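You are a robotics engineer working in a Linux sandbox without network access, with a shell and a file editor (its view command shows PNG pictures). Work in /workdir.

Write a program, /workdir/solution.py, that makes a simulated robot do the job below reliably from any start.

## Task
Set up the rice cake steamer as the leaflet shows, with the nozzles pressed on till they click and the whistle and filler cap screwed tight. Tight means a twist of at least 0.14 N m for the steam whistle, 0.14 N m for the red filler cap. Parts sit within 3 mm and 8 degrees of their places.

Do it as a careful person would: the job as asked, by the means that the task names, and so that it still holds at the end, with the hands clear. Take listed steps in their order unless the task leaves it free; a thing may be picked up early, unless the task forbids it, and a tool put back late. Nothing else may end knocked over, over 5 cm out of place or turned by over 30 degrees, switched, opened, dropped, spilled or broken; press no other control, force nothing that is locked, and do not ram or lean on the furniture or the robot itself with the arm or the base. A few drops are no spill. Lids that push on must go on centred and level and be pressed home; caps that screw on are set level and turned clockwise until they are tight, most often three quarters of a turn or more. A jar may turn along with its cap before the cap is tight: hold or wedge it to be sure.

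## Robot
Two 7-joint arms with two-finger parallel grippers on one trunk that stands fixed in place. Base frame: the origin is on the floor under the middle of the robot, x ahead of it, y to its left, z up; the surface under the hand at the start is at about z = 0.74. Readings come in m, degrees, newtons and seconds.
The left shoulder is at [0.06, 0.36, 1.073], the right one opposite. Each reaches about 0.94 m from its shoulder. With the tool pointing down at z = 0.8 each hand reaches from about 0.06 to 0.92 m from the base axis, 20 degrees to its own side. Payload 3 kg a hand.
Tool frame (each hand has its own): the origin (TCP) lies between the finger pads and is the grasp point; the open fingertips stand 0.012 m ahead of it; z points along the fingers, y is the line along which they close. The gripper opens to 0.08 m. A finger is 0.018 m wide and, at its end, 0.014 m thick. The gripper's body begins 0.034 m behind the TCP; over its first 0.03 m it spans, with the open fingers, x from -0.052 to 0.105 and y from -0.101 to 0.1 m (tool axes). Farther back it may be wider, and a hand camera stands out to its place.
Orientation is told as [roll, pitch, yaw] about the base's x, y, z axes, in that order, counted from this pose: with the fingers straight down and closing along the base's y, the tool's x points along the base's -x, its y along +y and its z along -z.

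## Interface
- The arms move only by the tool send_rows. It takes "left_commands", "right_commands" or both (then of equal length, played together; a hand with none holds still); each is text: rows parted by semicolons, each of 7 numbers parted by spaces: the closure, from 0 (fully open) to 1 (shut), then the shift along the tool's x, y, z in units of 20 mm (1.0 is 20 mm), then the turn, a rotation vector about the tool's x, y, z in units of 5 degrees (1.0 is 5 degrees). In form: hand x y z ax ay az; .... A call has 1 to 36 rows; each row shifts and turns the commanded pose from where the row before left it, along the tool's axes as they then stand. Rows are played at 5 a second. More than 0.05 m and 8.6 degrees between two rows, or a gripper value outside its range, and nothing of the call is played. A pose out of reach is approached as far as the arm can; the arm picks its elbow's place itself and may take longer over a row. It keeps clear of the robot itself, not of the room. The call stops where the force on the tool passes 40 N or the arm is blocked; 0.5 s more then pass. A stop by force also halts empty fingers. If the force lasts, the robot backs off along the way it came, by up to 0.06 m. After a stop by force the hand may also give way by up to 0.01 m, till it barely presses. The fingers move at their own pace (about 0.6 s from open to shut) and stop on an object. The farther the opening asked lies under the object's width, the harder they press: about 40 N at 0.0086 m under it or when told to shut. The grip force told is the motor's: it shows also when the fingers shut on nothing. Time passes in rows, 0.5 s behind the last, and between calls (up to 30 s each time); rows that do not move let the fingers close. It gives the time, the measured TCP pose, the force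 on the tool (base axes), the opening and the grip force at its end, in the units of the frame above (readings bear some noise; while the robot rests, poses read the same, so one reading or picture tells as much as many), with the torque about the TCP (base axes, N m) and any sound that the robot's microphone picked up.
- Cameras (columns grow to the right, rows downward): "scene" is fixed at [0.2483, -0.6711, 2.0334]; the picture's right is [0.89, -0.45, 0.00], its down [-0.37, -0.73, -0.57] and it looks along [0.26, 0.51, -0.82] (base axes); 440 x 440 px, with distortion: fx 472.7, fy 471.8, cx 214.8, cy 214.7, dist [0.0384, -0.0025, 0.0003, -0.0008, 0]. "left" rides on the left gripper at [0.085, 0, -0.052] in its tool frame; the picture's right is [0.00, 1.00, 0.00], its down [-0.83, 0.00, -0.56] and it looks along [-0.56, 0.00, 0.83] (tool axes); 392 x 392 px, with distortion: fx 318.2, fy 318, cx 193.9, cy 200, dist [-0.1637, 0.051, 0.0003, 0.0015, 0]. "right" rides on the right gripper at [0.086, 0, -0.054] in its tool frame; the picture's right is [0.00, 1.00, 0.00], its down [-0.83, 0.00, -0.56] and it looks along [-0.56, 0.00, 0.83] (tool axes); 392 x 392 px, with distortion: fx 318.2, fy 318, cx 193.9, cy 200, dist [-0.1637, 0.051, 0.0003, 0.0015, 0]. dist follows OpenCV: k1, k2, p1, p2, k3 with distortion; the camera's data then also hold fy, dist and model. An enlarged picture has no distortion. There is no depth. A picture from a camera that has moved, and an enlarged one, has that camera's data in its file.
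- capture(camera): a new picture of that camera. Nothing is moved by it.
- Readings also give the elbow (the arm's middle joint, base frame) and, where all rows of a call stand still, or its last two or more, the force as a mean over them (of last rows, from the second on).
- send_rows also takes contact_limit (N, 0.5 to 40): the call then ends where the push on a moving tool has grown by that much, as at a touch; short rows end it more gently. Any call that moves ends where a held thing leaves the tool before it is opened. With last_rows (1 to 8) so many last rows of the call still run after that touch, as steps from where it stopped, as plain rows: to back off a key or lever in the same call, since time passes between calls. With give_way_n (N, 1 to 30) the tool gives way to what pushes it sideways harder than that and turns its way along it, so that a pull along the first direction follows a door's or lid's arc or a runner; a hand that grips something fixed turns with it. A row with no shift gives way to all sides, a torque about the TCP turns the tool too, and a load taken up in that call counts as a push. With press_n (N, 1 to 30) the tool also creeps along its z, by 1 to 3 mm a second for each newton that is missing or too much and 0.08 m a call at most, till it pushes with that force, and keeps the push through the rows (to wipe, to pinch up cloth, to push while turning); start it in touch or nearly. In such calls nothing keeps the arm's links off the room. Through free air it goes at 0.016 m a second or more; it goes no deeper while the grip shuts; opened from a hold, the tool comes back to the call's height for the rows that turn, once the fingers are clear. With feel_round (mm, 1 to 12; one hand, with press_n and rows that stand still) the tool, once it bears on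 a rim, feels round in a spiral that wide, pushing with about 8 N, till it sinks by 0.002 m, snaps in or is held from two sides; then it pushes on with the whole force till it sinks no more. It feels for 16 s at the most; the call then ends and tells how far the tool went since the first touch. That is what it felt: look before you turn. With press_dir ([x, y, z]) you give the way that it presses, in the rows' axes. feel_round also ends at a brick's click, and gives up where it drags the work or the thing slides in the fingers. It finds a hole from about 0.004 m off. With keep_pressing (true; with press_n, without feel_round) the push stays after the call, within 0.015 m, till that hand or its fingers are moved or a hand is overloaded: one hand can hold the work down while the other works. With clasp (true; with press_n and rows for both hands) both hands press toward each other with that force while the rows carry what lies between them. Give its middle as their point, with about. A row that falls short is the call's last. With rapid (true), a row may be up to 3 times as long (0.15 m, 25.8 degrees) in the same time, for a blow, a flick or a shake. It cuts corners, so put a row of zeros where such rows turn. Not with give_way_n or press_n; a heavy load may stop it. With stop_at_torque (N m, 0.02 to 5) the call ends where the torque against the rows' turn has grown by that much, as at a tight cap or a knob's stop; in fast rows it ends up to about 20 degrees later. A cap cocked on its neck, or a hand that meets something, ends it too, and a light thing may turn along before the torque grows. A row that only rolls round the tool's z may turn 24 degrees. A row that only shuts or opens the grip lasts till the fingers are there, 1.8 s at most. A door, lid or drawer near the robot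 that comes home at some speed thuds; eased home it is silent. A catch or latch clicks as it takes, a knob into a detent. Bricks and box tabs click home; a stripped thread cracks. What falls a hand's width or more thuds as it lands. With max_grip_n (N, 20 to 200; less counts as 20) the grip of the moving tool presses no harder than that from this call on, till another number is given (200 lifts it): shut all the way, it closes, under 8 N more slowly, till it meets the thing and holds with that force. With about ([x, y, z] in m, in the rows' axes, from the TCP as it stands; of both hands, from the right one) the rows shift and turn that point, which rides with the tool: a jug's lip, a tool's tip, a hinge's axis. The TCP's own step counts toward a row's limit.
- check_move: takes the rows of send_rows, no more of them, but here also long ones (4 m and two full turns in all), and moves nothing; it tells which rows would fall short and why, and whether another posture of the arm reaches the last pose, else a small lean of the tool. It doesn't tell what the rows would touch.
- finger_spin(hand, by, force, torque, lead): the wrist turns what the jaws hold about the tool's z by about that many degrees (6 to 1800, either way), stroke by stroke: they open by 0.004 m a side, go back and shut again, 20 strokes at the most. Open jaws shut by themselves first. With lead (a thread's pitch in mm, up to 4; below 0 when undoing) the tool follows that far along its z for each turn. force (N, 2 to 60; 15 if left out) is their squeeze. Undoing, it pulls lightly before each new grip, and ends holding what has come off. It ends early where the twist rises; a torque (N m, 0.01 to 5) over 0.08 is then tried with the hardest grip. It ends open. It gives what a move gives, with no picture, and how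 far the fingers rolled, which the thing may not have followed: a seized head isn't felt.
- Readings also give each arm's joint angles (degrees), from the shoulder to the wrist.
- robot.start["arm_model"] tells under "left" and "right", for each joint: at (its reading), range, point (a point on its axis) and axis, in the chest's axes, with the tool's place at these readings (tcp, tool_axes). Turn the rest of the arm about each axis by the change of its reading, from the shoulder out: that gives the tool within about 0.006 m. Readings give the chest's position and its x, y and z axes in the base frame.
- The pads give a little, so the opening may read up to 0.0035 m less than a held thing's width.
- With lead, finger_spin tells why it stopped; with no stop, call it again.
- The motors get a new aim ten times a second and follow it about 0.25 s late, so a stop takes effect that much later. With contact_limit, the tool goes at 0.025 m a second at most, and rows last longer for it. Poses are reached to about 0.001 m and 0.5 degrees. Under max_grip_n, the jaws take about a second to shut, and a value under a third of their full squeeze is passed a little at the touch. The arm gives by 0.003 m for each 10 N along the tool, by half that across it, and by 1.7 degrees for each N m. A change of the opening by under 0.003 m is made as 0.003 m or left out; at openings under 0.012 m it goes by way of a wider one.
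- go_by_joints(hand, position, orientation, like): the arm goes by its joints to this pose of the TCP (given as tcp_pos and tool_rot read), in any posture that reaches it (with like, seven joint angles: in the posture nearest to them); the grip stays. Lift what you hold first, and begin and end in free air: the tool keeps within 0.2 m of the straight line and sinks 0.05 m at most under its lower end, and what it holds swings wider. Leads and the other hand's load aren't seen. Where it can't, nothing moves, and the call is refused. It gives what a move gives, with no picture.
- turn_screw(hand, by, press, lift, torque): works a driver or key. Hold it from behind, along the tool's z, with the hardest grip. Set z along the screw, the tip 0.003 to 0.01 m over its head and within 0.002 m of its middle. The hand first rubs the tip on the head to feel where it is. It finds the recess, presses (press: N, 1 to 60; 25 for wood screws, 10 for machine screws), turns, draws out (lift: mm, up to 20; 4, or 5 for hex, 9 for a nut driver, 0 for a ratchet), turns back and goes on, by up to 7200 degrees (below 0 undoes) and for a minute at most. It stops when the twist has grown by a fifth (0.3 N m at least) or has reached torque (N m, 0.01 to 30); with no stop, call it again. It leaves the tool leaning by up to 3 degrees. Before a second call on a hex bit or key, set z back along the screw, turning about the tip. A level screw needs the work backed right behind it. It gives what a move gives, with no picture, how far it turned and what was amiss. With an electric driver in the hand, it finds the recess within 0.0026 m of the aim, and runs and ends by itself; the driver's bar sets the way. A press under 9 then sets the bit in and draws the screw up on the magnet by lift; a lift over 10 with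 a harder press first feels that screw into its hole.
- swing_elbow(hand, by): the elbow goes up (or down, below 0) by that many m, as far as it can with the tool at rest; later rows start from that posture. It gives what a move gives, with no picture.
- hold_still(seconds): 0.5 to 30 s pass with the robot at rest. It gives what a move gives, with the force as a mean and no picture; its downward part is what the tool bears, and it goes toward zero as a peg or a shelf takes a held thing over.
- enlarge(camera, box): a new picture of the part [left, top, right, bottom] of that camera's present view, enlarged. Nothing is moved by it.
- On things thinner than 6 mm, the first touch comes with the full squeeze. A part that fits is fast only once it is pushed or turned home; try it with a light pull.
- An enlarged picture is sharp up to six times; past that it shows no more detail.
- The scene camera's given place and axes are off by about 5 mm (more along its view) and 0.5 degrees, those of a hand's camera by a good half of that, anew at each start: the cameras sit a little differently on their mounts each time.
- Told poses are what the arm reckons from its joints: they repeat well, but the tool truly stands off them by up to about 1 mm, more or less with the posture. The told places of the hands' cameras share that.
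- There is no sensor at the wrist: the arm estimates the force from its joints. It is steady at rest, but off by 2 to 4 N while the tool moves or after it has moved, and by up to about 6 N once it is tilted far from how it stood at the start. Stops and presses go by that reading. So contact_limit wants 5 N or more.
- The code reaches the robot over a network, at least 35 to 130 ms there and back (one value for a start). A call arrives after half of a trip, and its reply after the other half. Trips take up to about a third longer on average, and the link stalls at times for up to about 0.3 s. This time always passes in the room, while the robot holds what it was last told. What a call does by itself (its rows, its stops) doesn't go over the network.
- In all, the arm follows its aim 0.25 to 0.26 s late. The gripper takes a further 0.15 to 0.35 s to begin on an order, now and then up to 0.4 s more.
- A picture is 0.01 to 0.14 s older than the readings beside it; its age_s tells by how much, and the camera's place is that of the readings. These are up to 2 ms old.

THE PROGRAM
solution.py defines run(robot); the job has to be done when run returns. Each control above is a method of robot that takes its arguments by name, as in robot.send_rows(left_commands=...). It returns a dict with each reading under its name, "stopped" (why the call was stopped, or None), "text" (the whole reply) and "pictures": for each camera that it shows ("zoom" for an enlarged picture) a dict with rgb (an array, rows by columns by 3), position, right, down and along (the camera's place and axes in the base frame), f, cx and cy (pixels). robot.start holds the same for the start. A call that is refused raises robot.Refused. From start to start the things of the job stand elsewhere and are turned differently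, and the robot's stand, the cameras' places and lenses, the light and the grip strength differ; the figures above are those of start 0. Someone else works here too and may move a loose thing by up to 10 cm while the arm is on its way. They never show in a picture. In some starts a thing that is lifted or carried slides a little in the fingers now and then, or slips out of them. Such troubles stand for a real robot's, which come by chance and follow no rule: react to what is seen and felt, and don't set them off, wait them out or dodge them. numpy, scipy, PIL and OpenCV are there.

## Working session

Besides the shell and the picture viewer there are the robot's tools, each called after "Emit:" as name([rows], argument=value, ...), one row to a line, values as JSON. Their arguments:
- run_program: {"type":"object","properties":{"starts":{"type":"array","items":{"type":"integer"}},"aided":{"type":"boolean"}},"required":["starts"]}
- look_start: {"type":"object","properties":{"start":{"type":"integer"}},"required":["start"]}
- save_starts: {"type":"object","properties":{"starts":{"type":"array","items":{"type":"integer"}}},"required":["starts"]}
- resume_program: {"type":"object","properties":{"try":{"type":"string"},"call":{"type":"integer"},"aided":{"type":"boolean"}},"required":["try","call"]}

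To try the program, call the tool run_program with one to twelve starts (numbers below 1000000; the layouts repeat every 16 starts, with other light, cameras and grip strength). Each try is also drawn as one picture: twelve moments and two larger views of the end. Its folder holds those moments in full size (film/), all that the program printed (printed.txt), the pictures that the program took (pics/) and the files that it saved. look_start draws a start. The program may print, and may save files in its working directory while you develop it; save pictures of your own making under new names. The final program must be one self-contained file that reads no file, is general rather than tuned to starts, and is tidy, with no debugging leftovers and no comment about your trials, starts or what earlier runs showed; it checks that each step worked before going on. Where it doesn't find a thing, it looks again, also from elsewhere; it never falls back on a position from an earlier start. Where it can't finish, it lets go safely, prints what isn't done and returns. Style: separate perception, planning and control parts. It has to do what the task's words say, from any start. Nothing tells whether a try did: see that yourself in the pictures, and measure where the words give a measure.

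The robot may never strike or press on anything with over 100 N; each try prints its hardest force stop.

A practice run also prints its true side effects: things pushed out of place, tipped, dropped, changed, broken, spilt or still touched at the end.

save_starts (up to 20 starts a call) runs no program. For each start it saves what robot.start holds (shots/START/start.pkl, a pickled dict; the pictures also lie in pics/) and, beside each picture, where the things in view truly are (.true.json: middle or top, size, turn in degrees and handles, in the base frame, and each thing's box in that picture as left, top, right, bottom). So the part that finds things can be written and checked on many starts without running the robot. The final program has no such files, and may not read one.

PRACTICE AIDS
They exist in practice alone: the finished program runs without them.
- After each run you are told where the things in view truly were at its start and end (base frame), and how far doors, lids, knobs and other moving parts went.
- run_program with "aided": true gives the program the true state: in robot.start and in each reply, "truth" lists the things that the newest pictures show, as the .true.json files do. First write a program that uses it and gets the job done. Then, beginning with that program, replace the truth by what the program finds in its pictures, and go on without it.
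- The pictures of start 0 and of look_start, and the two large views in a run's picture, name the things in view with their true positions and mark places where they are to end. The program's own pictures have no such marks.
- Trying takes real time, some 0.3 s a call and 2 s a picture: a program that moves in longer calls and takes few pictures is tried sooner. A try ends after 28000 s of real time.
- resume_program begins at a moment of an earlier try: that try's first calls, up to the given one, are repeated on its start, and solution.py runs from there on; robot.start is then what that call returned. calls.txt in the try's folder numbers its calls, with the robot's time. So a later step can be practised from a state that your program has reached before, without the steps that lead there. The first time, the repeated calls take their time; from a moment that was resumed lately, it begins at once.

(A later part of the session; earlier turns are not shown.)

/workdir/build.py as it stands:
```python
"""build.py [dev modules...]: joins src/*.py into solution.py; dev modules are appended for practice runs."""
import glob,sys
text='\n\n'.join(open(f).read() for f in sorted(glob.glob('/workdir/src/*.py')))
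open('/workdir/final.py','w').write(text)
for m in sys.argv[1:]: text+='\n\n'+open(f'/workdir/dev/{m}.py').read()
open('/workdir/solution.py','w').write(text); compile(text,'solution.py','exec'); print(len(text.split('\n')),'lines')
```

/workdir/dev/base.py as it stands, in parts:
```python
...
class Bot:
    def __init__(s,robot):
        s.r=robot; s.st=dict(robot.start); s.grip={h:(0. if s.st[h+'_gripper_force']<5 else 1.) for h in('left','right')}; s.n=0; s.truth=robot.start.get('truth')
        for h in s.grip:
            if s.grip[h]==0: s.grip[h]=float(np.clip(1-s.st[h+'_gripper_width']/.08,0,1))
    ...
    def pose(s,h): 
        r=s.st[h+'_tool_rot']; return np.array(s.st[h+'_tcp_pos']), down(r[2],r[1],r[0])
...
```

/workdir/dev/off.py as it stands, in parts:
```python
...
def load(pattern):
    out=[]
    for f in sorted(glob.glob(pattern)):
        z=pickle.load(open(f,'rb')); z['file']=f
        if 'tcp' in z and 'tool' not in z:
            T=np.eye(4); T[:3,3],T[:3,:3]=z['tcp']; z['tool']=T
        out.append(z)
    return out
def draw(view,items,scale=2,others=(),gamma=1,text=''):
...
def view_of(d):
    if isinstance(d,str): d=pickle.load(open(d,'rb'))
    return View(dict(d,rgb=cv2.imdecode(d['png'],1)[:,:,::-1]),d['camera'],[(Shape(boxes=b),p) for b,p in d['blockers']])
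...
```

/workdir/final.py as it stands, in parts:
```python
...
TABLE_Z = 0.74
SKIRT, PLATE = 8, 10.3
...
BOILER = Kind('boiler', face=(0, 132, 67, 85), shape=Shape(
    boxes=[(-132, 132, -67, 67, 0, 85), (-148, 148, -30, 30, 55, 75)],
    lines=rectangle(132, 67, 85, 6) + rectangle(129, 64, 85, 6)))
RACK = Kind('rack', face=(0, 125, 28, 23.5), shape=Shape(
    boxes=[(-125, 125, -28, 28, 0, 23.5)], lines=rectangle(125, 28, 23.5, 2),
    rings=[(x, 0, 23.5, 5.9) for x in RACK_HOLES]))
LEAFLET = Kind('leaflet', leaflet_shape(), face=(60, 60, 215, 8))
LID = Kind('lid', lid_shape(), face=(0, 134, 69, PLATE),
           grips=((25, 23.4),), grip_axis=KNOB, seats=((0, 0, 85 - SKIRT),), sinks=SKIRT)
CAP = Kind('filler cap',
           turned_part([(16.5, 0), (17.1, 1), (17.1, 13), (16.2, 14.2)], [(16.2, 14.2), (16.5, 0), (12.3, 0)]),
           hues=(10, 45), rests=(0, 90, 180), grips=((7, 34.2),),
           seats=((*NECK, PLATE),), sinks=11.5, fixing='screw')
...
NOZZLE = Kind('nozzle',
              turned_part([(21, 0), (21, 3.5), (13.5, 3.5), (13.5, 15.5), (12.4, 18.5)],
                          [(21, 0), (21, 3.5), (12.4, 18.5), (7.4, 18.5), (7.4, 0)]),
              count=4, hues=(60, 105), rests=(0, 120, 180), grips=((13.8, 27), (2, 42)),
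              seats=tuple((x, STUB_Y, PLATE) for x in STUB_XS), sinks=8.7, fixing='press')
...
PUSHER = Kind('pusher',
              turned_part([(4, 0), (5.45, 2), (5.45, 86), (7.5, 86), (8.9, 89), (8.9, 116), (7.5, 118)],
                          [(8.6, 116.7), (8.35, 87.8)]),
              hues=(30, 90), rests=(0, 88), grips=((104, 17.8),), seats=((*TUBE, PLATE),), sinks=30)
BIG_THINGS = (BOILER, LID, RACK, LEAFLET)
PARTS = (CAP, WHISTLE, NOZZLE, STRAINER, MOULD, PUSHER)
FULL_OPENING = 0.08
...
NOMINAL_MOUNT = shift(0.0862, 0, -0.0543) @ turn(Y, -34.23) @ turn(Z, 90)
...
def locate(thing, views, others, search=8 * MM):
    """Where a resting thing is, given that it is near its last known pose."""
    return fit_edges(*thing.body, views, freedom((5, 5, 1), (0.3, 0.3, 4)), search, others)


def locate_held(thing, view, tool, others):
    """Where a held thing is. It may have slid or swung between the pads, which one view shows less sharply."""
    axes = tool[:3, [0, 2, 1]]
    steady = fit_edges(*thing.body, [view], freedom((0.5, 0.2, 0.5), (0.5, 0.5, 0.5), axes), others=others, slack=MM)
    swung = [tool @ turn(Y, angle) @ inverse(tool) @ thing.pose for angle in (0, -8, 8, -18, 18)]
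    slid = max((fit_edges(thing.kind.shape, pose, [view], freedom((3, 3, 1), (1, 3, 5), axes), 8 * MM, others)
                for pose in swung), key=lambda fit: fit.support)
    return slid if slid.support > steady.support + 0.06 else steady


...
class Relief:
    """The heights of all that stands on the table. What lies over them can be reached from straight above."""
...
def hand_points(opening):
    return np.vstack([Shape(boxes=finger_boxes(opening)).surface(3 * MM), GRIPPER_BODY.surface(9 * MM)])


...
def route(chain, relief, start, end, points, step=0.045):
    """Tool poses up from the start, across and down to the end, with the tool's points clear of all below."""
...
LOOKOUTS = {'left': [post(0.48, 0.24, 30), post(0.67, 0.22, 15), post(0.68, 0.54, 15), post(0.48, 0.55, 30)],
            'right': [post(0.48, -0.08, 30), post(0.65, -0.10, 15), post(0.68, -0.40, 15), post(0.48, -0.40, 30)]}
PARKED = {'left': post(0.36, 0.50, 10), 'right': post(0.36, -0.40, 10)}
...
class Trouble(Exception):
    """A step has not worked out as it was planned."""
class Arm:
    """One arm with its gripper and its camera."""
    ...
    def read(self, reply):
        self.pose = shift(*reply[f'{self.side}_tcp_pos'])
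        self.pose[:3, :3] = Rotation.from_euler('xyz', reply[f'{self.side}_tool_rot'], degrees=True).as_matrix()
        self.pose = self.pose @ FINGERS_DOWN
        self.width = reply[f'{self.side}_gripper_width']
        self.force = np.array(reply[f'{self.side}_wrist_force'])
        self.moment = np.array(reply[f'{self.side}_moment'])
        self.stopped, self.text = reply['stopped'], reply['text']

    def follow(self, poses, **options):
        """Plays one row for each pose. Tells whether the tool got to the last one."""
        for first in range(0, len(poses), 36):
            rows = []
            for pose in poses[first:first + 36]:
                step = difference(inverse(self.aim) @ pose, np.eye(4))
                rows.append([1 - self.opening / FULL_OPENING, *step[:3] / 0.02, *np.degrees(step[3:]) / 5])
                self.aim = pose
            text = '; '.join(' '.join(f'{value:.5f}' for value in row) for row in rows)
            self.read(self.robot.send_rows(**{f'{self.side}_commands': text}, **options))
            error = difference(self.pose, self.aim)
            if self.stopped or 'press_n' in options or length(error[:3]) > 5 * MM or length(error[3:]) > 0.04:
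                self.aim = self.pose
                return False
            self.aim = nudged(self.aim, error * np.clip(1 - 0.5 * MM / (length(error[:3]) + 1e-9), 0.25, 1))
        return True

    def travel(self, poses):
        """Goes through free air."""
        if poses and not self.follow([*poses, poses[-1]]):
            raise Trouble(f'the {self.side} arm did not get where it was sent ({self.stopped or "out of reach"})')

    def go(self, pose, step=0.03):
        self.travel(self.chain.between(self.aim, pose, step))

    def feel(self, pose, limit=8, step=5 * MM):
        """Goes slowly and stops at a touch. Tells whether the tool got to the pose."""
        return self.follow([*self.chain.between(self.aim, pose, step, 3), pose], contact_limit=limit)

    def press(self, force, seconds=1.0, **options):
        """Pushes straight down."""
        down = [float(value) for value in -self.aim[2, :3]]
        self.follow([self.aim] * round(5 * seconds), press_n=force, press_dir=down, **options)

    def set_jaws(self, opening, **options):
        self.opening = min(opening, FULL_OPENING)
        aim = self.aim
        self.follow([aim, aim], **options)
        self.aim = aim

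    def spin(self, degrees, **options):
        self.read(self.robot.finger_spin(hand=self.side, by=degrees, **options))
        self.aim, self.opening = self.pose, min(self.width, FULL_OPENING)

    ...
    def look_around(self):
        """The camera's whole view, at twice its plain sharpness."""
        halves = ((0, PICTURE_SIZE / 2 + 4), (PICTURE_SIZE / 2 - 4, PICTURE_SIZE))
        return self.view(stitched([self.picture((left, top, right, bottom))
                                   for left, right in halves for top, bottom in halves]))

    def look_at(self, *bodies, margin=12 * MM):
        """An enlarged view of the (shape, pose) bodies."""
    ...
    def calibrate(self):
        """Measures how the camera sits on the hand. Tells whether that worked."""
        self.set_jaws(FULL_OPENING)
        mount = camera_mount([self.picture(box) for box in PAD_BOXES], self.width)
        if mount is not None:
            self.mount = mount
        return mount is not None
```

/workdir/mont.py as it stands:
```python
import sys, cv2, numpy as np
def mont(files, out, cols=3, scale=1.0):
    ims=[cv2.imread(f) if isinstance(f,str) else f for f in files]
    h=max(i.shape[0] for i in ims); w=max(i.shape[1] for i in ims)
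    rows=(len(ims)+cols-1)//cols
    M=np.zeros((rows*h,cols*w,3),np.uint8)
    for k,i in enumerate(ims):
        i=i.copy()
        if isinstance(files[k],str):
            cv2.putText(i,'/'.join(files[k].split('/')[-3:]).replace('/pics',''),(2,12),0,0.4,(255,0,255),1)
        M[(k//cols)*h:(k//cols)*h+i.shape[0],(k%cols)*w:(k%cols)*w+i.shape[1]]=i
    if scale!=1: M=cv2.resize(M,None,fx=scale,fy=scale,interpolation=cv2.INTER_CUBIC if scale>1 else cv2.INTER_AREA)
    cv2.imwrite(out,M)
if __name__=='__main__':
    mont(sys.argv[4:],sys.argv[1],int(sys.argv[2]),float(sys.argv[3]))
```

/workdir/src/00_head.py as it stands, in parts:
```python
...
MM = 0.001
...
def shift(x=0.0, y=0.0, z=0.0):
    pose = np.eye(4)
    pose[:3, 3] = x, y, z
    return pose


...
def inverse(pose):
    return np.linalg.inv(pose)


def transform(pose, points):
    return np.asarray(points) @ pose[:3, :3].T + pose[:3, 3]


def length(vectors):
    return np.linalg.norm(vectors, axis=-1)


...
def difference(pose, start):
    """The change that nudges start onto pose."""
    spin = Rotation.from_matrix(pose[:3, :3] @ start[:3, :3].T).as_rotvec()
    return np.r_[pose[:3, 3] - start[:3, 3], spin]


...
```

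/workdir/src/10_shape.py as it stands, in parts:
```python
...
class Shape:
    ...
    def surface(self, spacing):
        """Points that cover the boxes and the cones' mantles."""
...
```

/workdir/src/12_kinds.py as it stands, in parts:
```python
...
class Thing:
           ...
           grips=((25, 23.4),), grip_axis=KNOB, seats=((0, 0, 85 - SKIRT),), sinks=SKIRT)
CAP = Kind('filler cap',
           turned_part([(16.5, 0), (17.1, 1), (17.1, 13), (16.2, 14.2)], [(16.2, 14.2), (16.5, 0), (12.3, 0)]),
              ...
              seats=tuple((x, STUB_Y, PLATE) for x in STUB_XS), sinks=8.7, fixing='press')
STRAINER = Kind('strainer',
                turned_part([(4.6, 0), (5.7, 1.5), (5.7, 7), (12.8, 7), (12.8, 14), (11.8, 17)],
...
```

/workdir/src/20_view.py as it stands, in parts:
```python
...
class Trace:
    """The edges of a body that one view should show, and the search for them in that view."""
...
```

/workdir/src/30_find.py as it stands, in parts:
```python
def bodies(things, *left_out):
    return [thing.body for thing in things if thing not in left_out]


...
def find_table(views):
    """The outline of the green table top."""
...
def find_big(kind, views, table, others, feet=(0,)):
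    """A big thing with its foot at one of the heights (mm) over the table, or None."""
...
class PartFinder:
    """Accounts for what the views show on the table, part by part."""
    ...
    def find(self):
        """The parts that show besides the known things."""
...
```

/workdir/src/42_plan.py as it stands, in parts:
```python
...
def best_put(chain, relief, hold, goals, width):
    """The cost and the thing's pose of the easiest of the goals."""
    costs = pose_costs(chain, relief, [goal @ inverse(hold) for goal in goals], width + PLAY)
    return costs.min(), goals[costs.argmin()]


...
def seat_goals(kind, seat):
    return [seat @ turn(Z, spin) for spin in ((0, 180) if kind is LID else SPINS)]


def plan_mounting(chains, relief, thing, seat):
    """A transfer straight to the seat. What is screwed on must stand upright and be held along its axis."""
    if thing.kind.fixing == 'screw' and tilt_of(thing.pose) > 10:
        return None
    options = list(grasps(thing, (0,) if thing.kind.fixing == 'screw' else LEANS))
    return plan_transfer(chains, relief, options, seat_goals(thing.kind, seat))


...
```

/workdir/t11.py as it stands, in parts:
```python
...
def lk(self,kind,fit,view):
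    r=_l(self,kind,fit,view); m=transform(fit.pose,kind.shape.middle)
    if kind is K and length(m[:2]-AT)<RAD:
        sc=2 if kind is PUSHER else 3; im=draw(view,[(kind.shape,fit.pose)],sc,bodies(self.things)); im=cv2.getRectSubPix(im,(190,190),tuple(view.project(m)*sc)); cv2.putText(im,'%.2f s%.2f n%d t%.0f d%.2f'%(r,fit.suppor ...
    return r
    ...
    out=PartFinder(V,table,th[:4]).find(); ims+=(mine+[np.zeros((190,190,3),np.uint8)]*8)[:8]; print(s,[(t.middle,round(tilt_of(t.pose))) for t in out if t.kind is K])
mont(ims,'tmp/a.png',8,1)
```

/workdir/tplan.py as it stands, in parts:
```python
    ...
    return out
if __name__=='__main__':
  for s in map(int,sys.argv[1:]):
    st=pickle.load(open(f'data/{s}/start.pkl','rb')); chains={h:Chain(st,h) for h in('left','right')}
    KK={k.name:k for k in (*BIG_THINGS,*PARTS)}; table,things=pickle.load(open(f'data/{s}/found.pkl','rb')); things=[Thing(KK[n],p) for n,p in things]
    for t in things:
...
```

View /workdir/start0/pics/000_scene.png

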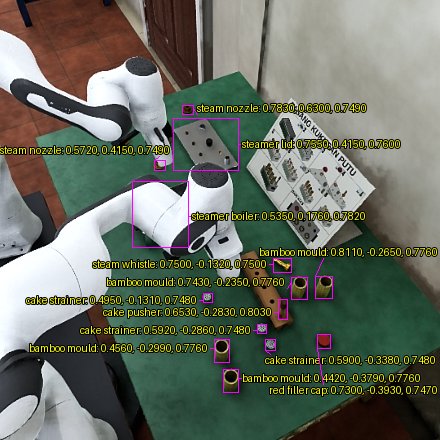

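```bash
cd /workdir && cat > tmap.py <<'EOF'
import sys; sys.path.insert(0,'dev')
from off import *
KK={k.name:k for k in (*BIG_THINGS,*PARTS)}
COL={'boiler':(160,160,160),'lid':(220,220,220),'rack':(60,110,160),'leaflet':(255,255,255),'filler cap':(0,0,255),'whistle':(0,255,255),'nozzle':(0,180,220),'strainer':(255,200,100),'mould':(120,200,170),'pusher':(200,0,200)}
def topmap(table,things,title='',S=300):
    im=np.zeros((int(1.0*S),int(1.6*S),3),np.uint8)
    P=lambda p:np.int32(np.c_[(0.9-p[:,1])*S,(1.15-p[:,0])*S]*8)
    cv2.fillConvexPoly(im,P(table),(40,70,40),shift=3)
    for t in things:
        for h in t.kind.shape.hulls:
            c=cv2.convexHull(P(transform(t.pose,h))); cv2.fillConvexPoly(im,c,COL[t.kind.name],cv2.LINE_AA,3)
            if t.kind is LID: cv2.polylines(im,[c],True,(0,0,0),1,cv2.LINE_AA,3)
    cv2.putText(im,title,(3,14),0,.5,(255,255,255),1,cv2.LINE_AA)
    return im
if __name__=='__main__':
    ims=[]
    for s in range(16,32):
        table,things=pickle.load(open(f'data/{s}/found.pkl','rb')); ims.append(topmap(table,[Thing(KK[n],p) for n,p in things],str(s)))
    mont(ims,'tmp/a.png',4)
EOF
python3 tmap.py
```

```text
(no output)
```

View /workdir/tmp/a.png

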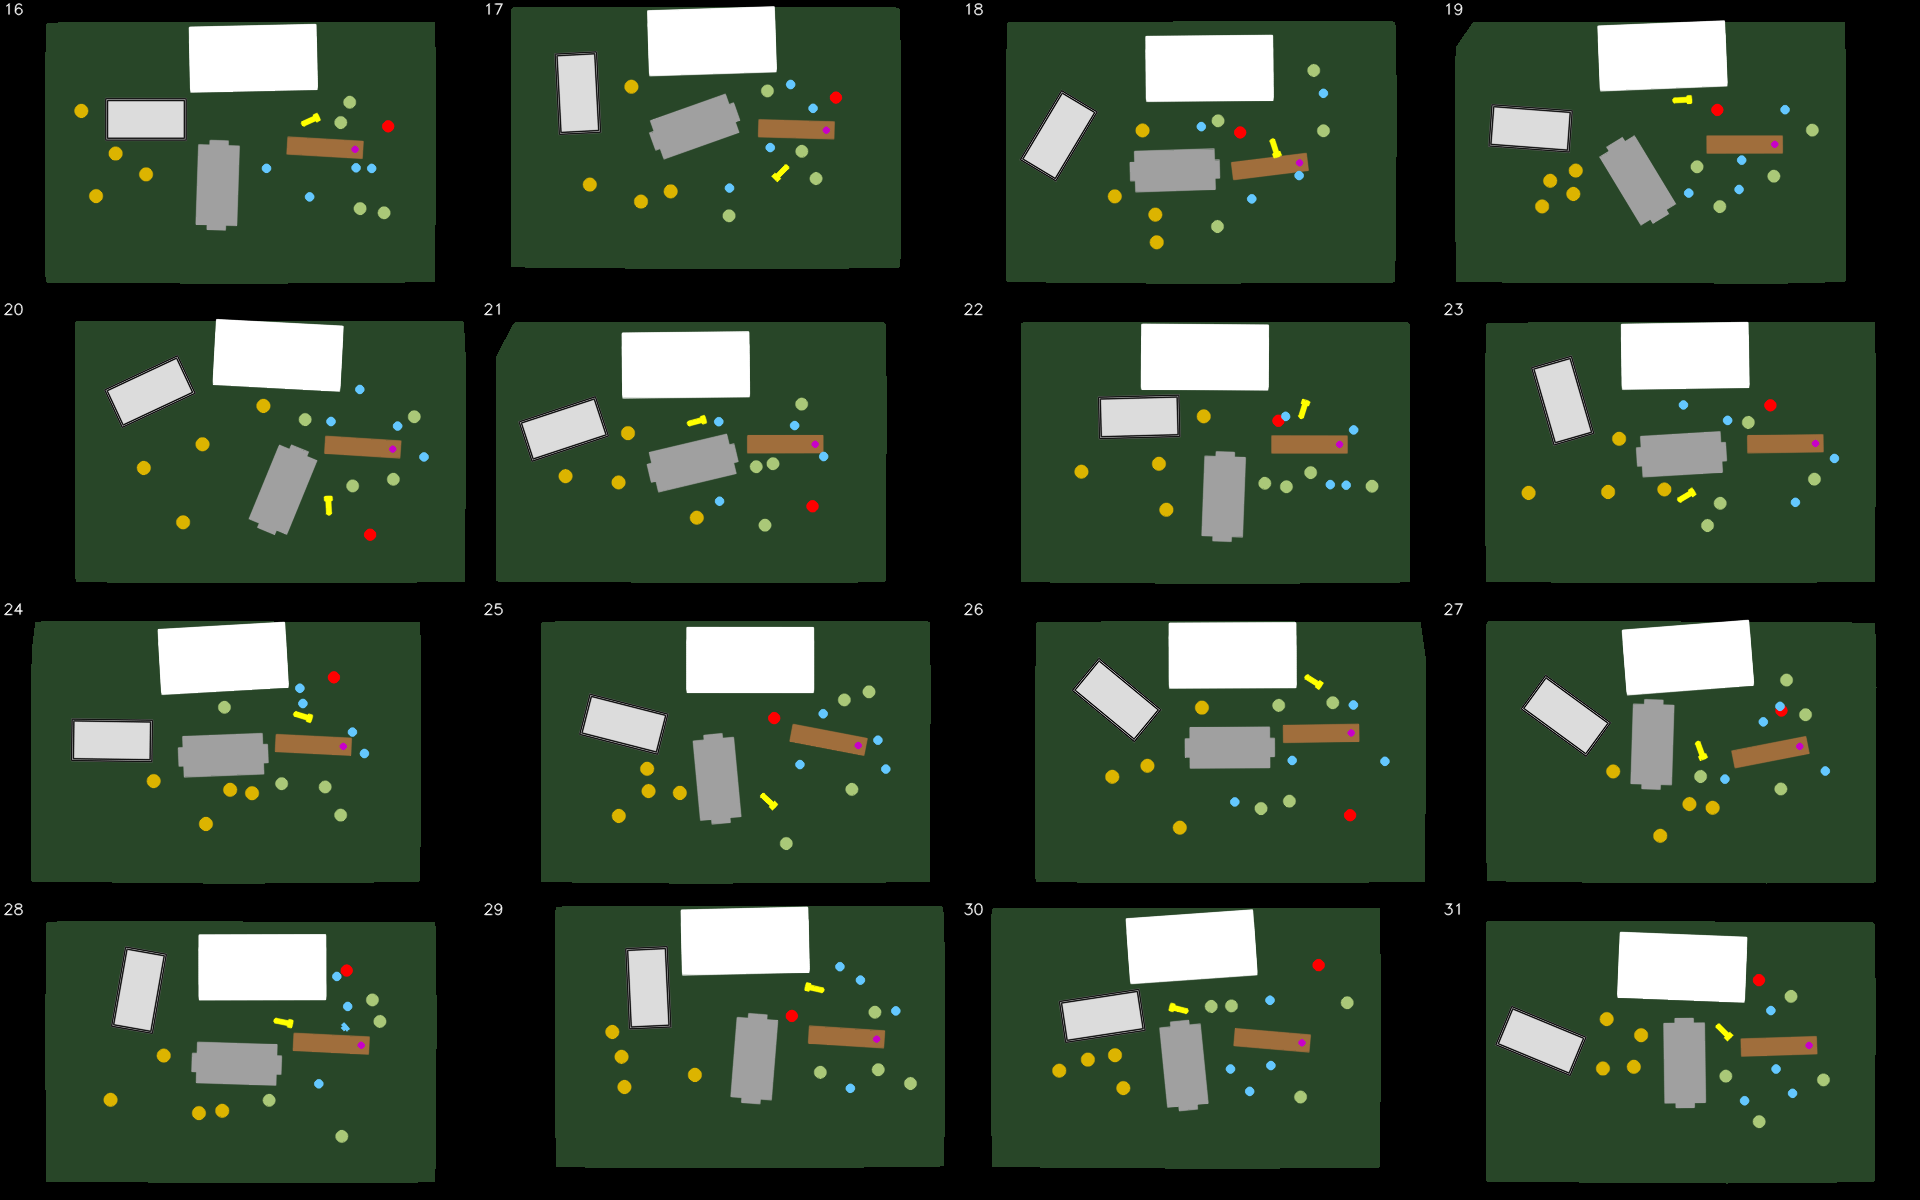

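```bash
cd /workdir && cat > src/35_scene.py <<'EOF'
class Scene:
    """What is known of the table and of the things on it."""

    def __init__(self):
        self.table = None
        self.things = []
        self.mounted = {}       # (kind, seat): the thing that is home there

    def the(self, kind):
        return next((thing for thing in self.things if thing.kind is kind), None)

    def steamer(self):
        return [self.the(BOILER), *self.mounted.values()]

    def loose(self, *kinds):
        return [thing for thing in self.things if thing.kind in kinds and thing not in self.steamer()]

    def place(self, kind, seat):
        return self.the(BOILER if kind is LID else LID).pose @ shift(*np.multiply(seat, MM))

    def bearer(self, kind, seat):
        """The thing that a part goes onto."""
        nozzle = self.mounted.get((NOZZLE, (*seat[:2], PLATE)))
        return self.the(BOILER) if kind is LID else nozzle or self.the(LID)

    def move(self, thing, pose):
        """Notes a thing's new pose. What belongs to the steamer moves as one."""
        change = pose @ inverse(thing.pose)
        for each in self.steamer() if thing in self.steamer() else [thing]:
            each.pose = change @ each.pose

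    def missing(self):
        return [kind for kind in (*BIG_THINGS, *PARTS)
                if sum(thing.kind is kind for thing in self.things) < max(len(kind.seats), 1)]

    def survey(self, views):
        """Finds all things anew in views of the whole table."""
        self.table = find_table(views) if self.table is None else self.table
        if self.table is None:
            return
        found = []
        if self.mounted:
            lid = self.the(LID)
            fit = locate(lid, views, bodies(self.steamer(), lid))
            seen = fit if fit.support > 0.5 else find_big(LID, views, self.table, [], feet=(LID.seats[0][2],))
            if seen:
                self.move(lid, seen.pose)
            found = self.steamer()
        for kind in (LEAFLET, RACK) if self.mounted else (LEAFLET, LID, BOILER, RACK):
            found += filter(None, [find_big(kind, views, self.table, bodies(found))])
        self.things = found + PartFinder(views, self.table, found).find()
        for thing in self.things:
            self.settle(thing)

    def settle(self, thing):
        """Notes a thing that seems to be at about the table's height as lying on it."""
        gap = transform(thing.pose, thing.kind.shape.corners)[:, 2].min() - TABLE_Z
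        if gap < 3 * MM and thing.kind is not PUSHER:
            self.move(thing, shift(z=-gap) @ thing.pose)

    def refresh(self, view):
        """Corrects the places of the things in a near view. Gives those that are not where they were."""
        gone = []
        for thing in [self.the(LID), *self.loose(RACK, *PARTS)] + [self.the(BOILER)] * (not self.mounted):
            others = bodies(self.things, thing)
            if len(Trace(*thing.body, view, others).points) >= 40:
                fit = locate(thing, [view], others)
                if fit.support > 0.55:
                    self.move(thing, fit.pose)
                else:
                    gone.append(thing)
        return gone

    def strange_spots(self, view):
        """The patches of the view that look like parts, but which no known thing accounts for."""
        spots = PartFinder([view], self.table, self.things).spots(view)
        return [spot for spot in spots if spot.area > (12 * MM) ** 2]
EOF
cat > src/60_job.py <<'EOF'
# ======================================================================================================
# The job
# ======================================================================================================

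class Job:
    def __init__(self, robot):
        self.arms = {side: Arm(robot, side) for side in PARKED}
        self.chains = {side: arm.chain for side, arm in self.arms.items()}
        self.scene = Scene()
        self.held, self.hold = None, None

    def relief(self, *left_out):
        return Relief(self.scene.table, [thing for thing in self.scene.things if thing not in left_out])

    def move(self, arm, pose):
        for other in self.arms.values():
            if other is not arm and length((other.aim - PARKED[other.side])[:3, 3]) > 0.01:
                self.carry(other, PARKED[other.side])
        self.carry(arm, pose)

    def carry(self, arm, pose):
        points = hand_points(round(arm.width, 3))
        if self.held:
            points = np.vstack([points, transform(self.hold, self.held.kind.shape.surface(6 * MM))])
        arm.travel(route(arm.chain, self.relief(self.held), arm.aim, pose, points, 0.03 if self.held else 0.045))

    def survey(self):
        views = []
        for arm in self.arms.values():
            if self.scene.things:
                self.carry(arm, PARKED[arm.side])
            else:
                arm.go(PARKED[arm.side], 0.045)
        for arm in self.arms.values():
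            arm.opening = FULL_OPENING
            for lookout in LOOKOUTS[arm.side]:
                arm.go(lookout, 0.045)
                if arm.mount is NOMINAL_MOUNT:
                    arm.calibrate()
                views.append(arm.look_around())
            arm.go(PARKED[arm.side], 0.045)
        self.scene.survey(views)

    def inspect(self, transfer):
        arm = self.arms[transfer.side]
        self.move(arm, shift(z=0.16) @ transfer.grasp.tool)
        view = arm.look_around()
        return self.scene.refresh(view), self.scene.strange_spots(view)

    def pick(self, arm, thing, grasp):
        others = bodies(self.scene.things, thing)
        grip = inverse(thing.pose) @ grasp.tool
        self.move(arm, shift(z=0.06) @ grasp.tool)
        arm.set_jaws(grasp.opening)
        views = [arm.look_at(thing.body)]
        fit = locate(thing, views, others, 4 * MM)
        if fit.support < 0.5:
            raise Trouble(f'the {thing.kind.name} is not where it was')
        thing.pose = fit.pose
        tool = shift(*(thing.pose @ grip - grasp.tool)[:3, 3]) @ grasp.tool
        arm.go(shift(z=0.03) @ tool)
        if not arm.feel(tool):
            raise Trouble(f'the hand met something over the {thing.kind.name}')
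        views.append(arm.look_at(thing.body))
        fit = locate(thing, views, others, 0)
        thing.pose = fit.pose
        tool = shift(*(thing.pose @ grip - grasp.tool)[:3, 3]) @ grasp.tool
        arm.feel(tool)
        arm.set_jaws(0)
        self.held, self.hold = thing, grasp.hold
        if abs(arm.width - grasp.width + 1.5 * MM) > 3.5 * MM:
            raise Trouble(f'the fingers did not shut on the {thing.kind.name}')
        arm.go(shift(z=0.03) @ arm.aim, 0.01)
        self.look_at_held(arm)

    def look_at_held(self, arm, *also):
        thing = self.held
        thing.pose = arm.pose @ self.hold
        view = arm.look_around() if thing.kind is LID else arm.look_at(thing.body, *also)
        fit = locate_held(thing, view, arm.pose, bodies(self.scene.things, thing))
        thing.pose, self.hold = fit.pose, inverse(arm.pose) @ fit.pose
        return view

    def offer(self, arm, seat, width):
        thing, kind, scene = self.held, self.held.kind, self.scene
        bearer = scene.bearer(kind, seat)
        cost, goal = best_put(arm.chain, self.relief(thing), self.hold, seat_goals(kind, scene.place(kind, seat)), width)
        home = inverse(bearer.pose) @ goal
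        views = []
        if kind is LID:
            for along in (0.11, -0.11):
                self.move(arm, shift(z=0.06) @ goal @ shift(along, -0.02) @ inverse(self.hold))
                views.append(self.look_at_held(arm))
                views[-1].blockers.append(thing.body)
        self.move(arm, shift(z=(kind.sinks + 35) * MM) @ goal @ inverse(self.hold))
        views.append(self.look_at_held(arm, (kind.shape, goal)))
        views[-1].blockers.append(thing.body)
        fit = locate(bearer, views, bodies(scene.things, bearer, thing))
        return fit.pose @ home @ inverse(self.hold)
EOF
cat > dev/trace.py <<'EOF'
import pickle, time, os, sys
np.set_printoptions(precision=2,suppress=True,linewidth=200)
_LOG=open('log.txt','w'); CALLS=[0]; NV=[0]; TRUTH={}; NOW=[0]
def log(*a): print(*a,file=_LOG,flush=True)
def fmt(p): return '[%.1f %.1f %.1f]'%tuple(np.asarray(p)[:3]*1e3)
def dfmt(a,b):
    d=difference(a,b); return fmt(d)+'(%.1f %.1f %.1f)'%tuple(np.degrees(d[3:]))
class Spy:
    def __init__(s,r): s.r=r; s.start=r.start; s.Refused=r.Refused
    def __getattr__(s,n):
        f=getattr(s.r,n)
        def g(**k):
            CALLS[0]+=1; r=f(**k); NOW[0]=r.get('time',NOW[0])
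            for t in r.get('truth',[]): TRUTH.setdefault(n,[]); 
            if 'truth' in r: TRUTH['last']=r['truth']
            if n not in('enlarge','capture'):
                h=k.get('hand') or ('left' if 'left_commands' in k else 'right'); rows=k.get(h+'_commands','').count(';')+1
                extra=[l for l in r['text'].split('\n') if l.strip() and not l.startswith(('time','left_','right_','chest'))]
                log('  #%d t%.0f %s %s n%d'%(CALLS[0],r['time'],n[:4],h[0],rows),*('%s=%s'%(a,b) for a,b in k.items() if 'commands' not in a and a not in('hand','press_dir')),fmt(r[h+'_tcp_pos']),r[h+'_tool_rot'],'F',r[h+'_wrist_force'],'w%.1f/%.0f'%(r[h+'_gripper_width']*1e3,r[h+'_gripper_force']),'STOP:'+r['stopped'] if r['stopped'] else '',*extra)
            return r
        return g
def keep(name,view,**extra):
    d=dict(png=cv2.imencode('.png',view.rgb[:,:,::-1])[1],f=view.focal,cx=view.centre[0]+.5,cy=view.centre[1]+.5,camera=view.camera,blockers=[(s.boxes/MM,p) for s,p in view.blockers[:1]],**extra)
    pickle.dump(d,open(name+'.pkl','wb'))
os.makedirs('v',exist_ok=True)
_view=Arm.view
def view(self,picture):
    v=_view(self,picture); NV[0]+=1; v.n=NV[0]; keep('v/%d'%v.n,v,tool=self.pose,truth=TRUTH.get('last')); return v
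Arm.view=view
FITS=open('fits.pkl','wb'); KK={k.name:k for k in (*BIG_THINGS,*PARTS)}; SH={id(k.shape):k.name for k in KK.values()}
def _wrap(name):
    f=globals()[name]
    def g(thing,views,*a,**k):
        fit=f(thing,views,*a,**k); vs=[v.n for v in (views if isinstance(views,list) else [views])]
        others=a[1] if name=='locate_held' else a[0]
        pickle.dump(dict(fn=name,kind=thing.kind.name,guess=thing.pose,pose=fit.pose,views=vs,support=fit.support,caller=sys._getframe(1).f_code.co_name,others=[(SH[id(s)],p) for s,p in others if id(s) in SH]),FITS); FITS.flush()
        m=shift(*thing.kind.shape.middle); T=inverse(a[0]) if name=='locate_held' else np.eye(4)
        if sys._getframe(1).f_code.co_name!='refresh' or fit.support<.65: log('   ',name,thing.kind.name,vs,'s%.2f n%d'%(fit.support,fit.count),dfmt(T@fit.pose@m,T@thing.pose@m))
        return fit
    globals()[name]=g
_wrap('locate'); _wrap('locate_held')
def save_state(job,tag=''):
    s=job.scene; st=dict(table=s.table,things=[(t.kind.name,t.pose) for t in s.things],mounted=[(k.name,k.seats.index(seat),s.things.index(t)) for (k,seat),t in s.mounted.items()],held=s.things.index(job.held) if job.held else None,hold=job.hold,
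        arms={h:{k:v for k,v in a.__dict__.items() if k not in('robot','chain')} for h,a in job.arms.items()})
    pickle.dump(st,open('v/state_%d.pkl'%CALLS[0],'wb')); log('STATE',CALLS[0],tag,'cpu %.0f'%time.process_time())
def open_job(robot):
    spy=Spy(robot); st=None
    if robot.start.get('time',1)>0:
        folder,call=open('/workdir/tmp/resume.txt').read().split()[:2]; spy.start=pickle.load(open(f'/workdir/runs/{folder}/v/start.pkl','rb')); st=pickle.load(open(f'/workdir/runs/{folder}/v/state_{call}.pkl','rb')); CALLS[0]=int(call)
    pickle.dump(spy.start,open('v/start.pkl','wb')); job=_Job(spy)
    if st:
        s=job.scene; s.table=st['table']; s.things=[Thing(KK[n],p) for n,p in st['things']]; s.mounted={(KK[n],KK[n].seats[j]):s.things[i] for n,j,i in st['mounted']}
        job.held=None if st['held'] is None else s.things[st['held']]; job.hold=st['hold']
        for h,a in job.arms.items(): a.__dict__.update(st['arms'][h])
    return job
_Job=Job
EOF
cat > dev/e1.py <<'EOF'
def fetch(job,kind,seat):
    sc=job.scene
    thing,tr=min(((t,p) for t in sc.loose(kind) for p in [plan_mounting(job.chains,job.relief(t),t,sc.place(kind,seat))] if p),key=lambda e:e[1].cost)
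    g,s=job.inspect(tr); log('gone',[t.kind.name for t in g],'strange',[(x.pixel,x.area*1e6) for x in s])
    tr=plan_mounting(job.chains,job.relief(thing),thing,sc.place(kind,seat)); arm=job.arms[tr.side]
    job.pick(arm,thing,tr.grasp); home=job.offer(arm,seat,tr.grasp.width)
    arm.go(shift(z=(kind.sinks+8)*MM)@home,.01); save_state(job,'over '+kind.name)
    return arm,thing,home
def run(robot):
    job=open_job(robot); sc=job.scene
    job.survey(); save_state(job); log('missing',[k.name for k in sc.missing()])
    arm,thing,home=fetch(job,LID,LID.seats[0])
    v=job.look_at_held(arm); locate(sc.the(BOILER),[v],bodies(sc.things,sc.the(BOILER)))
    arm.feel(shift(z=-4*MM)@home); log('off home',dfmt(arm.pose,home))
    arm.press(10,2); log('off home',dfmt(arm.pose,home))
    arm.set_jaws(.035); arm.go(shift(z=.15)@arm.aim); job.held=None
    thing.pose=home@job.hold; v=arm.look_around(); thing.pose=locate(thing,[v],bodies(sc.things,thing)).pose
    sc.mounted[LID,LID.seats[0]]=thing; save_state(job)
    arm,thing,home=fetch(job,CAP,CAP.seats[0])
    arm.feel(shift(z=-4*MM)@home,6); log('off home',dfmt(arm.pose,home)); save_state(job)
    job.look_at_held(arm)
    arm.spin(1080,force=15,torque=.2,lead=2); log('off home',dfmt(arm.pose,home))
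    job.held=None; arm.go(shift(z=.06)@arm.aim); thing.pose=home@job.hold; v=arm.look_at(thing.body); locate(thing,[v],[]); save_state(job)
EOF
python3 build.py trace e1
```

```text
1476 lines
```

Emit:
run_program(starts=[16], aided=true)

```text
start 16: the program ran to its end; ended at 163 s after 120 calls; force stops 0; side effects: none; picture: runs/010_start16/film.png
truly, at the start (base frame, m): steamer boiler middle [0.535, 0.176, 0.782], turned -2.0 degrees; steamer lid middle [0.755, 0.415, 0.76], turned -90.0 degrees; cake strainer middle [0.495, -0.131, 0.748], turned -65.0 degrees; bamboo mould middle [0.811, -0.265, 0.776], turned -147.0 degrees; cake strainer middle [0.592, -0.286, 0.748], turned 9.0 degrees; bamboo mould middle [0.456, -0.299, 0.776], turned -53.0 degrees; cake strainer middle [0.591, 0.013, 0.748], turned -149.0 degrees; bamboo mould middle [0.442, -0.379, 0.776], turned -153.0 degrees; cake strainer middle [0.59, -0.338, 0.748], turned 70.0 degrees; bamboo mould middle [0.743, -0.235, 0.776], turned -5.0 degrees; cake pusher middle [0.653, -0.283, 0.803], turned -93.0 degrees; steam nozzle middle [0.572, 0.414, 0.749], turned -160.0 degrees; steam nozzle middle [0.783, 0.63, 0.749], turned 122.0 degrees; steam nozzle middle [0.641, 0.516, 0.749], turned 113.0 degrees; steam nozzle middle [0.499, 0.581, 0.749], turned -122.0 degrees; steam whistle middle [0.75, -0.132, 0.75], turned 114.0 degrees
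truly, at the end (base frame, m): steamer boiler middle [0.535, 0.176, 0.782], turned -2.0 degrees; steamer lid middle [0.535, 0.175, 0.837], turned 178.0 degrees; cake strainer middle [0.495, -0.131, 0.748], turned -65.0 degrees; cake strainer middle [0.592, -0.286, 0.748], turned 9.0 degrees; bamboo mould middle [0.456, -0.299, 0.776], turned -53.0 degrees; cake strainer middle [0.591, 0.013, 0.748], turned -149.0 degrees; bamboo mould middle [0.442, -0.379, 0.776], turned -153.0 degrees; cake strainer middle [0.59, -0.338, 0.748], turned 70.0 degrees; steam nozzle middle [0.572, 0.414, 0.749], turned -160.0 degrees; steam nozzle middle [0.783, 0.63, 0.749], turned 122.0 degrees; steam nozzle middle [0.641, 0.516, 0.749], turned 113.0 degrees; steam nozzle middle [0.499, 0.581, 0.749], turned -122.0 degrees; steam whistle middle [0.75, -0.132, 0.75], turned 114.0 degrees; red filler cap middle [0.624, 0.14, 0.835], turned -40.0 degrees; steamer leaflet middle [0.946, 0.056, 0.873], turned -89.0 degrees; strainer block middle [0.659, -0.183, 0.752], turned -93.0 degrees
```

```bash
cd /workdir && sed -n '13,200p' runs/010_start16/log.txt | cut -c1-420; tail -3 runs/010_start16/calls.txt | cut -c1-200; cat runs/010_start16/printed.txt
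```

```text
  #45 t27 send r n6 [479.4 -400.3 1170.1] [-0.2, 29.8, 0.0] F [-1.1, -0.3, -0.6] w80.2/0  right joints allow a turn about the tool's z of: [120.0, -200.0]
  #50 t29 send r n4 [360.4 -400.6 1169.4] [0.2, 10.0, 0.3] F [0.0, -1.8, -0.2] w80.2/0  right joints allow a turn about the tool's z of: [200.0, -270.0]
STATE 50  cpu 8
missing []
  #51 t40 send l n14 [772.5 415.8 927.7] [-0.4, -0.2, -89.9] F [-1.4, -1.0, 0.5] w80.2/0  left joints allow a turn about the tool's z of: [130.0, -230.0]
gone [] strange []
  #56 t42 send l n4 [773.2 415.0 827.3] [0.0, 0.1, -89.9] F [0.7, -1.2, 1.2] w80.2/0  left joints allow a turn about the tool's z of: [130.0, -240.0]
  #57 t44 send l n2 [773.2 415.0 827.3] [0.0, 0.1, -89.9] F [0.7, -1.2, 1.3] w32.7/0  left joints allow a turn about the tool's z of: [130.0, -240.0]
    locate lid [10] s0.84 n287 [0.5 -0.6 1.1](0.2 0.3 0.0)
  #59 t45 send l n2 [773.0 414.7 798.2] [0.0, 0.1, -89.9] F [-0.5, 0.6, 0.8] w32.7/0  left joints allow a turn about the tool's z of: [130.0, -240.0]
  #60 t47 send l n7 contact_limit=8 [773.2 414.5 768.5] [0.1, 0.1, -89.9] F [-0.2, 0.9, 1.5] w32.7/0  left joints allow a turn about the tool's z of: [130.0, -240.0]
    locate lid [10, 11] s0.83 n380 [-0.1 0.8 0.2](-0.1 -0.1 0.1)
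  #62 t48 send l n2 contact_limit=8 [772.7 415.4 768.6] [0.1, 0.1, -89.9] F [0.0, 0.7, 1.1] w32.7/0  left joints allow a turn about the tool's z of: [130.0, -240.0]
  #63 t49 send l n2 [772.6 415.4 768.6] [0.1, 0.1, -89.9] F [0.2, 0.8, 1.8] w23.6/39  left joints allow a turn about the tool's z of: [130.0, -240.0]
  #64 t51 send l n5 [772.9 415.3 798.9] [0.1, 0.1, -89.9] F [-0.1, 0.5, -1.7] w23.6/39  left joints allow a turn about the tool's z of: [130.0, -240.0]
    locate_held lid [12] s0.78 n103 [-0.1 0.3 0.0](0.5 0.3 -0.0)
  #69 t56 send l n18 [424.8 185.7 904.5] [0.7, -0.3, 177.9] F [-0.9, 1.1, -3.0] w23.6/39  left joints allow a turn about the tool's z of: [50.0, -320.0]
    locate_held lid [13] s0.73 n99 [0.0 0.0 -0.0](0.0 -0.0 0.0)
  #74 t58 send l n9 [645.8 176.3 904.8] [0.3, -0.2, 177.8] F [-0.9, 0.3, -2.6] w23.2/39  left joints allow a turn about the tool's z of: [80.0, -320.0]
    locate_held lid [14] s0.76 n110 [0.0 0.0 5.1](-0.9 0.2 -0.0)
  #79 t61 send l n5 [535.2 159.7 894.0] [-0.6, -0.4, 177.9] F [-1.3, 0.0, -2.3] w23.2/39  left joints allow a turn about the tool's z of: [60.0, -280.0]
    locate_held lid [15] s0.80 n119 [-0.0 -0.1 0.1](-0.2 -0.4 0.1)
    locate boiler [13, 14, 15] s0.00 n0 [0.0 0.0 0.0](0.0 0.0 0.0)
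  #84 t62 send l n4 [534.6 161.2 865.3] [-0.8, 0.0, 177.9] F [-0.8, 0.2, -2.4] w23.2/39  left joints allow a turn about the tool's z of: [90.0, -320.0]
STATE 84 over lid cpu 11
    locate_held lid [16] s0.76 n115 [0.0 0.0 0.1](0.0 0.1 -0.0)
    locate boiler [16] s0.00 n0 [0.0 0.0 0.0](0.0 0.0 0.0)
  #89 t65 send l n5 contact_limit=8 [535.2 158.4 850.4] [-0.7, 0.0, 177.9] F [-0.1, -0.4, -2.1] w23.2/39 STOP:stopped in row 5 (left hand): the force on the tool changed by as much as was asked; the commanded pose now lies on the row's line, as far along as the tool got left joints allow a turn about the tool's z of: [90.0, -320.0] stopped in row 5 (left hand): the force on the tool changed by as much as was asked; t
off home [0.3 -2.1 0.5](-0.1 -0.0 -0.1)
  #90 t67 send l n10 press_n=10 [535.7 158.3 850.2] [-0.6, 0.1, 177.9] F [-2.0, -1.0, 7.5] w23.2/39  left joints allow a turn about the tool's z of: [90.0, -320.0]
off home [0.8 -2.2 0.3](-0.2 -0.1 -0.1)
  #91 t70 send l n2 [535.6 158.6 850.2] [-0.6, 0.0, 177.9] F [-0.3, -0.6, 0.1] w35.0/0  left joints allow a turn about the tool's z of: [90.0, -320.0]
  #92 t71 send l n7 [534.8 158.2 996.4] [-0.6, 0.0, 178.0] F [-0.8, 0.6, -0.3] w35.0/0  left joints allow a turn about the tool's z of: [50.0, -270.0]
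    locate lid [17] s0.80 n358 [0.6 -1.6 0.6](-0.2 0.0 0.2)
STATE 96  cpu 12
  #97 t78 send l n26 [359.5 499.2 1170.3] [0.0, 9.8, 0.0] F [0.3, 0.9, 0.8] w35.0/0  left joints allow a turn about the tool's z of: [260.0, -210.0]
  #98 t81 send r n11 [730.1 -390.9 914.6] [0.0, -0.1, 30.2] F [-1.5, -0.4, 0.6] w80.2/0  right joints allow a turn about the tool's z of: [180.0, -200.0]
gone [] strange []
  #103 t83 send r n4 [729.2 -392.6 816.4] [0.0, -0.1, 30.1] F [-1.1, -0.9, -0.1] w80.2/0  right joints allow a turn about the tool's z of: [180.0, -200.0]
  #104 t84 send r n2 [729.1 -392.4 816.5] [0.0, -0.2, 30.1] F [-1.1, -0.8, -0.2] w42.9/0  right joints allow a turn about the tool's z of: [180.0, -200.0]
    locate filler cap [19] s0.99 n145 [-0.0 -0.2 -1.0](-0.2 -0.1 0.2)
  #106 t86 send r n3 [729.7 -392.6 785.4] [-0.1, -0.2, 30.1] F [-2.3, -0.3, -0.6] w42.9/0  right joints allow a turn about the tool's z of: [180.0, -200.0]
  #107 t88 send r n8 contact_limit=8 [729.4 -392.4 755.6] [0.0, -0.1, 29.6] F [-1.4, -0.6, 1.5] w42.9/0  right joints allow a turn about the tool's z of: [180.0, -200.0]
    locate filler cap [19, 20] s0.90 n300 [0.2 0.2 -0.3](-0.1 -0.3 0.2)
  #109 t89 send r n2 contact_limit=8 [729.4 -392.5 754.5] [0.0, -0.1, 30.2] F [-1.3, -1.8, -0.1] w42.9/0  right joints allow a turn about the tool's z of: [180.0, -200.0]
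  #110 t90 send r n2 [729.5 -392.5 754.7] [0.0, -0.1, 30.1] F [-1.3, -1.8, -0.1] w31.9/39  right joints allow a turn about the tool's z of: [180.0, -200.0]
  #111 t92 send r n5 [729.5 -393.6 784.8] [0.0, -0.1, 30.1] F [-1.3, -0.3, -0.3] w31.9/39  right joints allow a turn about the tool's z of: [180.0, -200.0]
    locate_held filler cap [21] s0.90 n116 [0.3 -0.0 -0.5](0.5 1.2 -0.1)
  #113 t98 send r n24 [625.6 141.5 887.9] [0.4, -1.1, 27.8] F [-0.9, 0.3, -0.4] w31.9/38  right joints allow a turn about the tool's z of: [110.0, -240.0]
    locate_held filler cap [22] s0.87 n118 [-0.1 -0.1 0.0](-0.2 -0.1 0.0)
    locate lid [22] s0.99 n100 [0.1 -0.2 0.5](0.1 0.2 -0.1)
  #115 t99 send r n4 [626.5 140.4 861.4] [0.4, -1.1, 27.8] F [-0.5, -0.2, 1.2] w31.9/39  right joints allow a turn about the tool's z of: [120.0, -240.0]
STATE 115 over filler cap cpu 13
  #116 t101 send r n6 contact_limit=6 [624.7 140.4 846.7] [0.2, -0.9, 27.8] F [-1.0, -3.1, 2.7] w31.9/39 STOP:stopped in row 5 (right hand): the force on the tool changed by as much as was asked; the commanded pose now lies on the row's line, as far along as the tool got right joints allow a turn about the tool's z of: [120.0, -240.0] stopped in row 5 (right hand): the force on the tool changed by as much as was aske
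off home [-0.3 -0.1 5.1](-0.2 -0.1 -0.1)
STATE 116  cpu 13
    locate_held filler cap [23] s0.94 n79 [2.9 0.0 -0.8](-0.3 -3.0 -0.2)
  #118 t162 fing r n1 by=1080 force=15 torque=0.2 lead=2 [624.6 138.4 842.8] [-0.2, -1.1, 92.3] F [-1.8, -0.3, -0.1] w49.0/0 STOP:the twist at the wrist rose to the torque asked for fingers rolled: 695.0 strokes: 7 stopped: the twist at the wrist rose to the torque asked for
off home [-0.4 -2.1 1.2](-0.2 -0.7 64.4)
  #119 t163 send r n4 [624.5 138.1 902.5] [-0.2, -1.1, 92.3] F [-1.4, -1.2, -0.3] w49.0/0  right joints allow a turn about the tool's z of: [180.0, -180.0]
    locate filler cap [24] s0.82 n145 [2.2 -0.5 1.4](0.0 0.1 0.7)
STATE 120  cpu 13
118 161.9 s finger_spin
119 163.3 s send_rows
120 163.3 s enlarge
```

```bash
cd /workdir && cat > sf.py <<'EOF'
"""sf.py RUN views... [raw] [s=scale] [c=cols]: draws the saved views with the fits made in them to tmp/a.png"""
import sys; sys.path.insert(0,'dev')
from off import *
KK={k.name:k for k in (*BIG_THINGS,*PARTS)}
def run_dir(r): return sorted(glob.glob(f'/workdir/runs/{r}*' if '_' not in r else '/workdir/runs/%s_start%s'%tuple(r.split('_'))))[0]
def fits_of(d):
    out=[]; f=open(d+'/fits.pkl','rb')
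    while True:
        try: out.append(pickle.load(f))
        except EOFError: return out
if __name__=='__main__':
    d=run_dir(sys.argv[1]); F=fits_of(d); ims=[]; opt=dict(a.split('=') for a in sys.argv if '=' in a); S=int(opt.get('s',500))
    for n in [int(a) for a in sys.argv[2:] if a.isdigit()]:
        v=view_of(f'{d}/v/{n}.pkl'); mine={(f['kind'],tuple(np.round(f['pose'][:2,3]*50))):f for f in F if n in f['views']}.values()
        ims.append(draw(v,[] if 'raw' in sys.argv else [(KK[f['kind']].shape,f['pose']) for f in mine],S/v.size[0],gamma=.8,text=str(n)))
    mont(ims,'tmp/a.png',min(len(ims),int(opt.get('c',3))))
EOF
python3 sf.py 010 13 14 15 22 23 24
```

```text
(no output)
```

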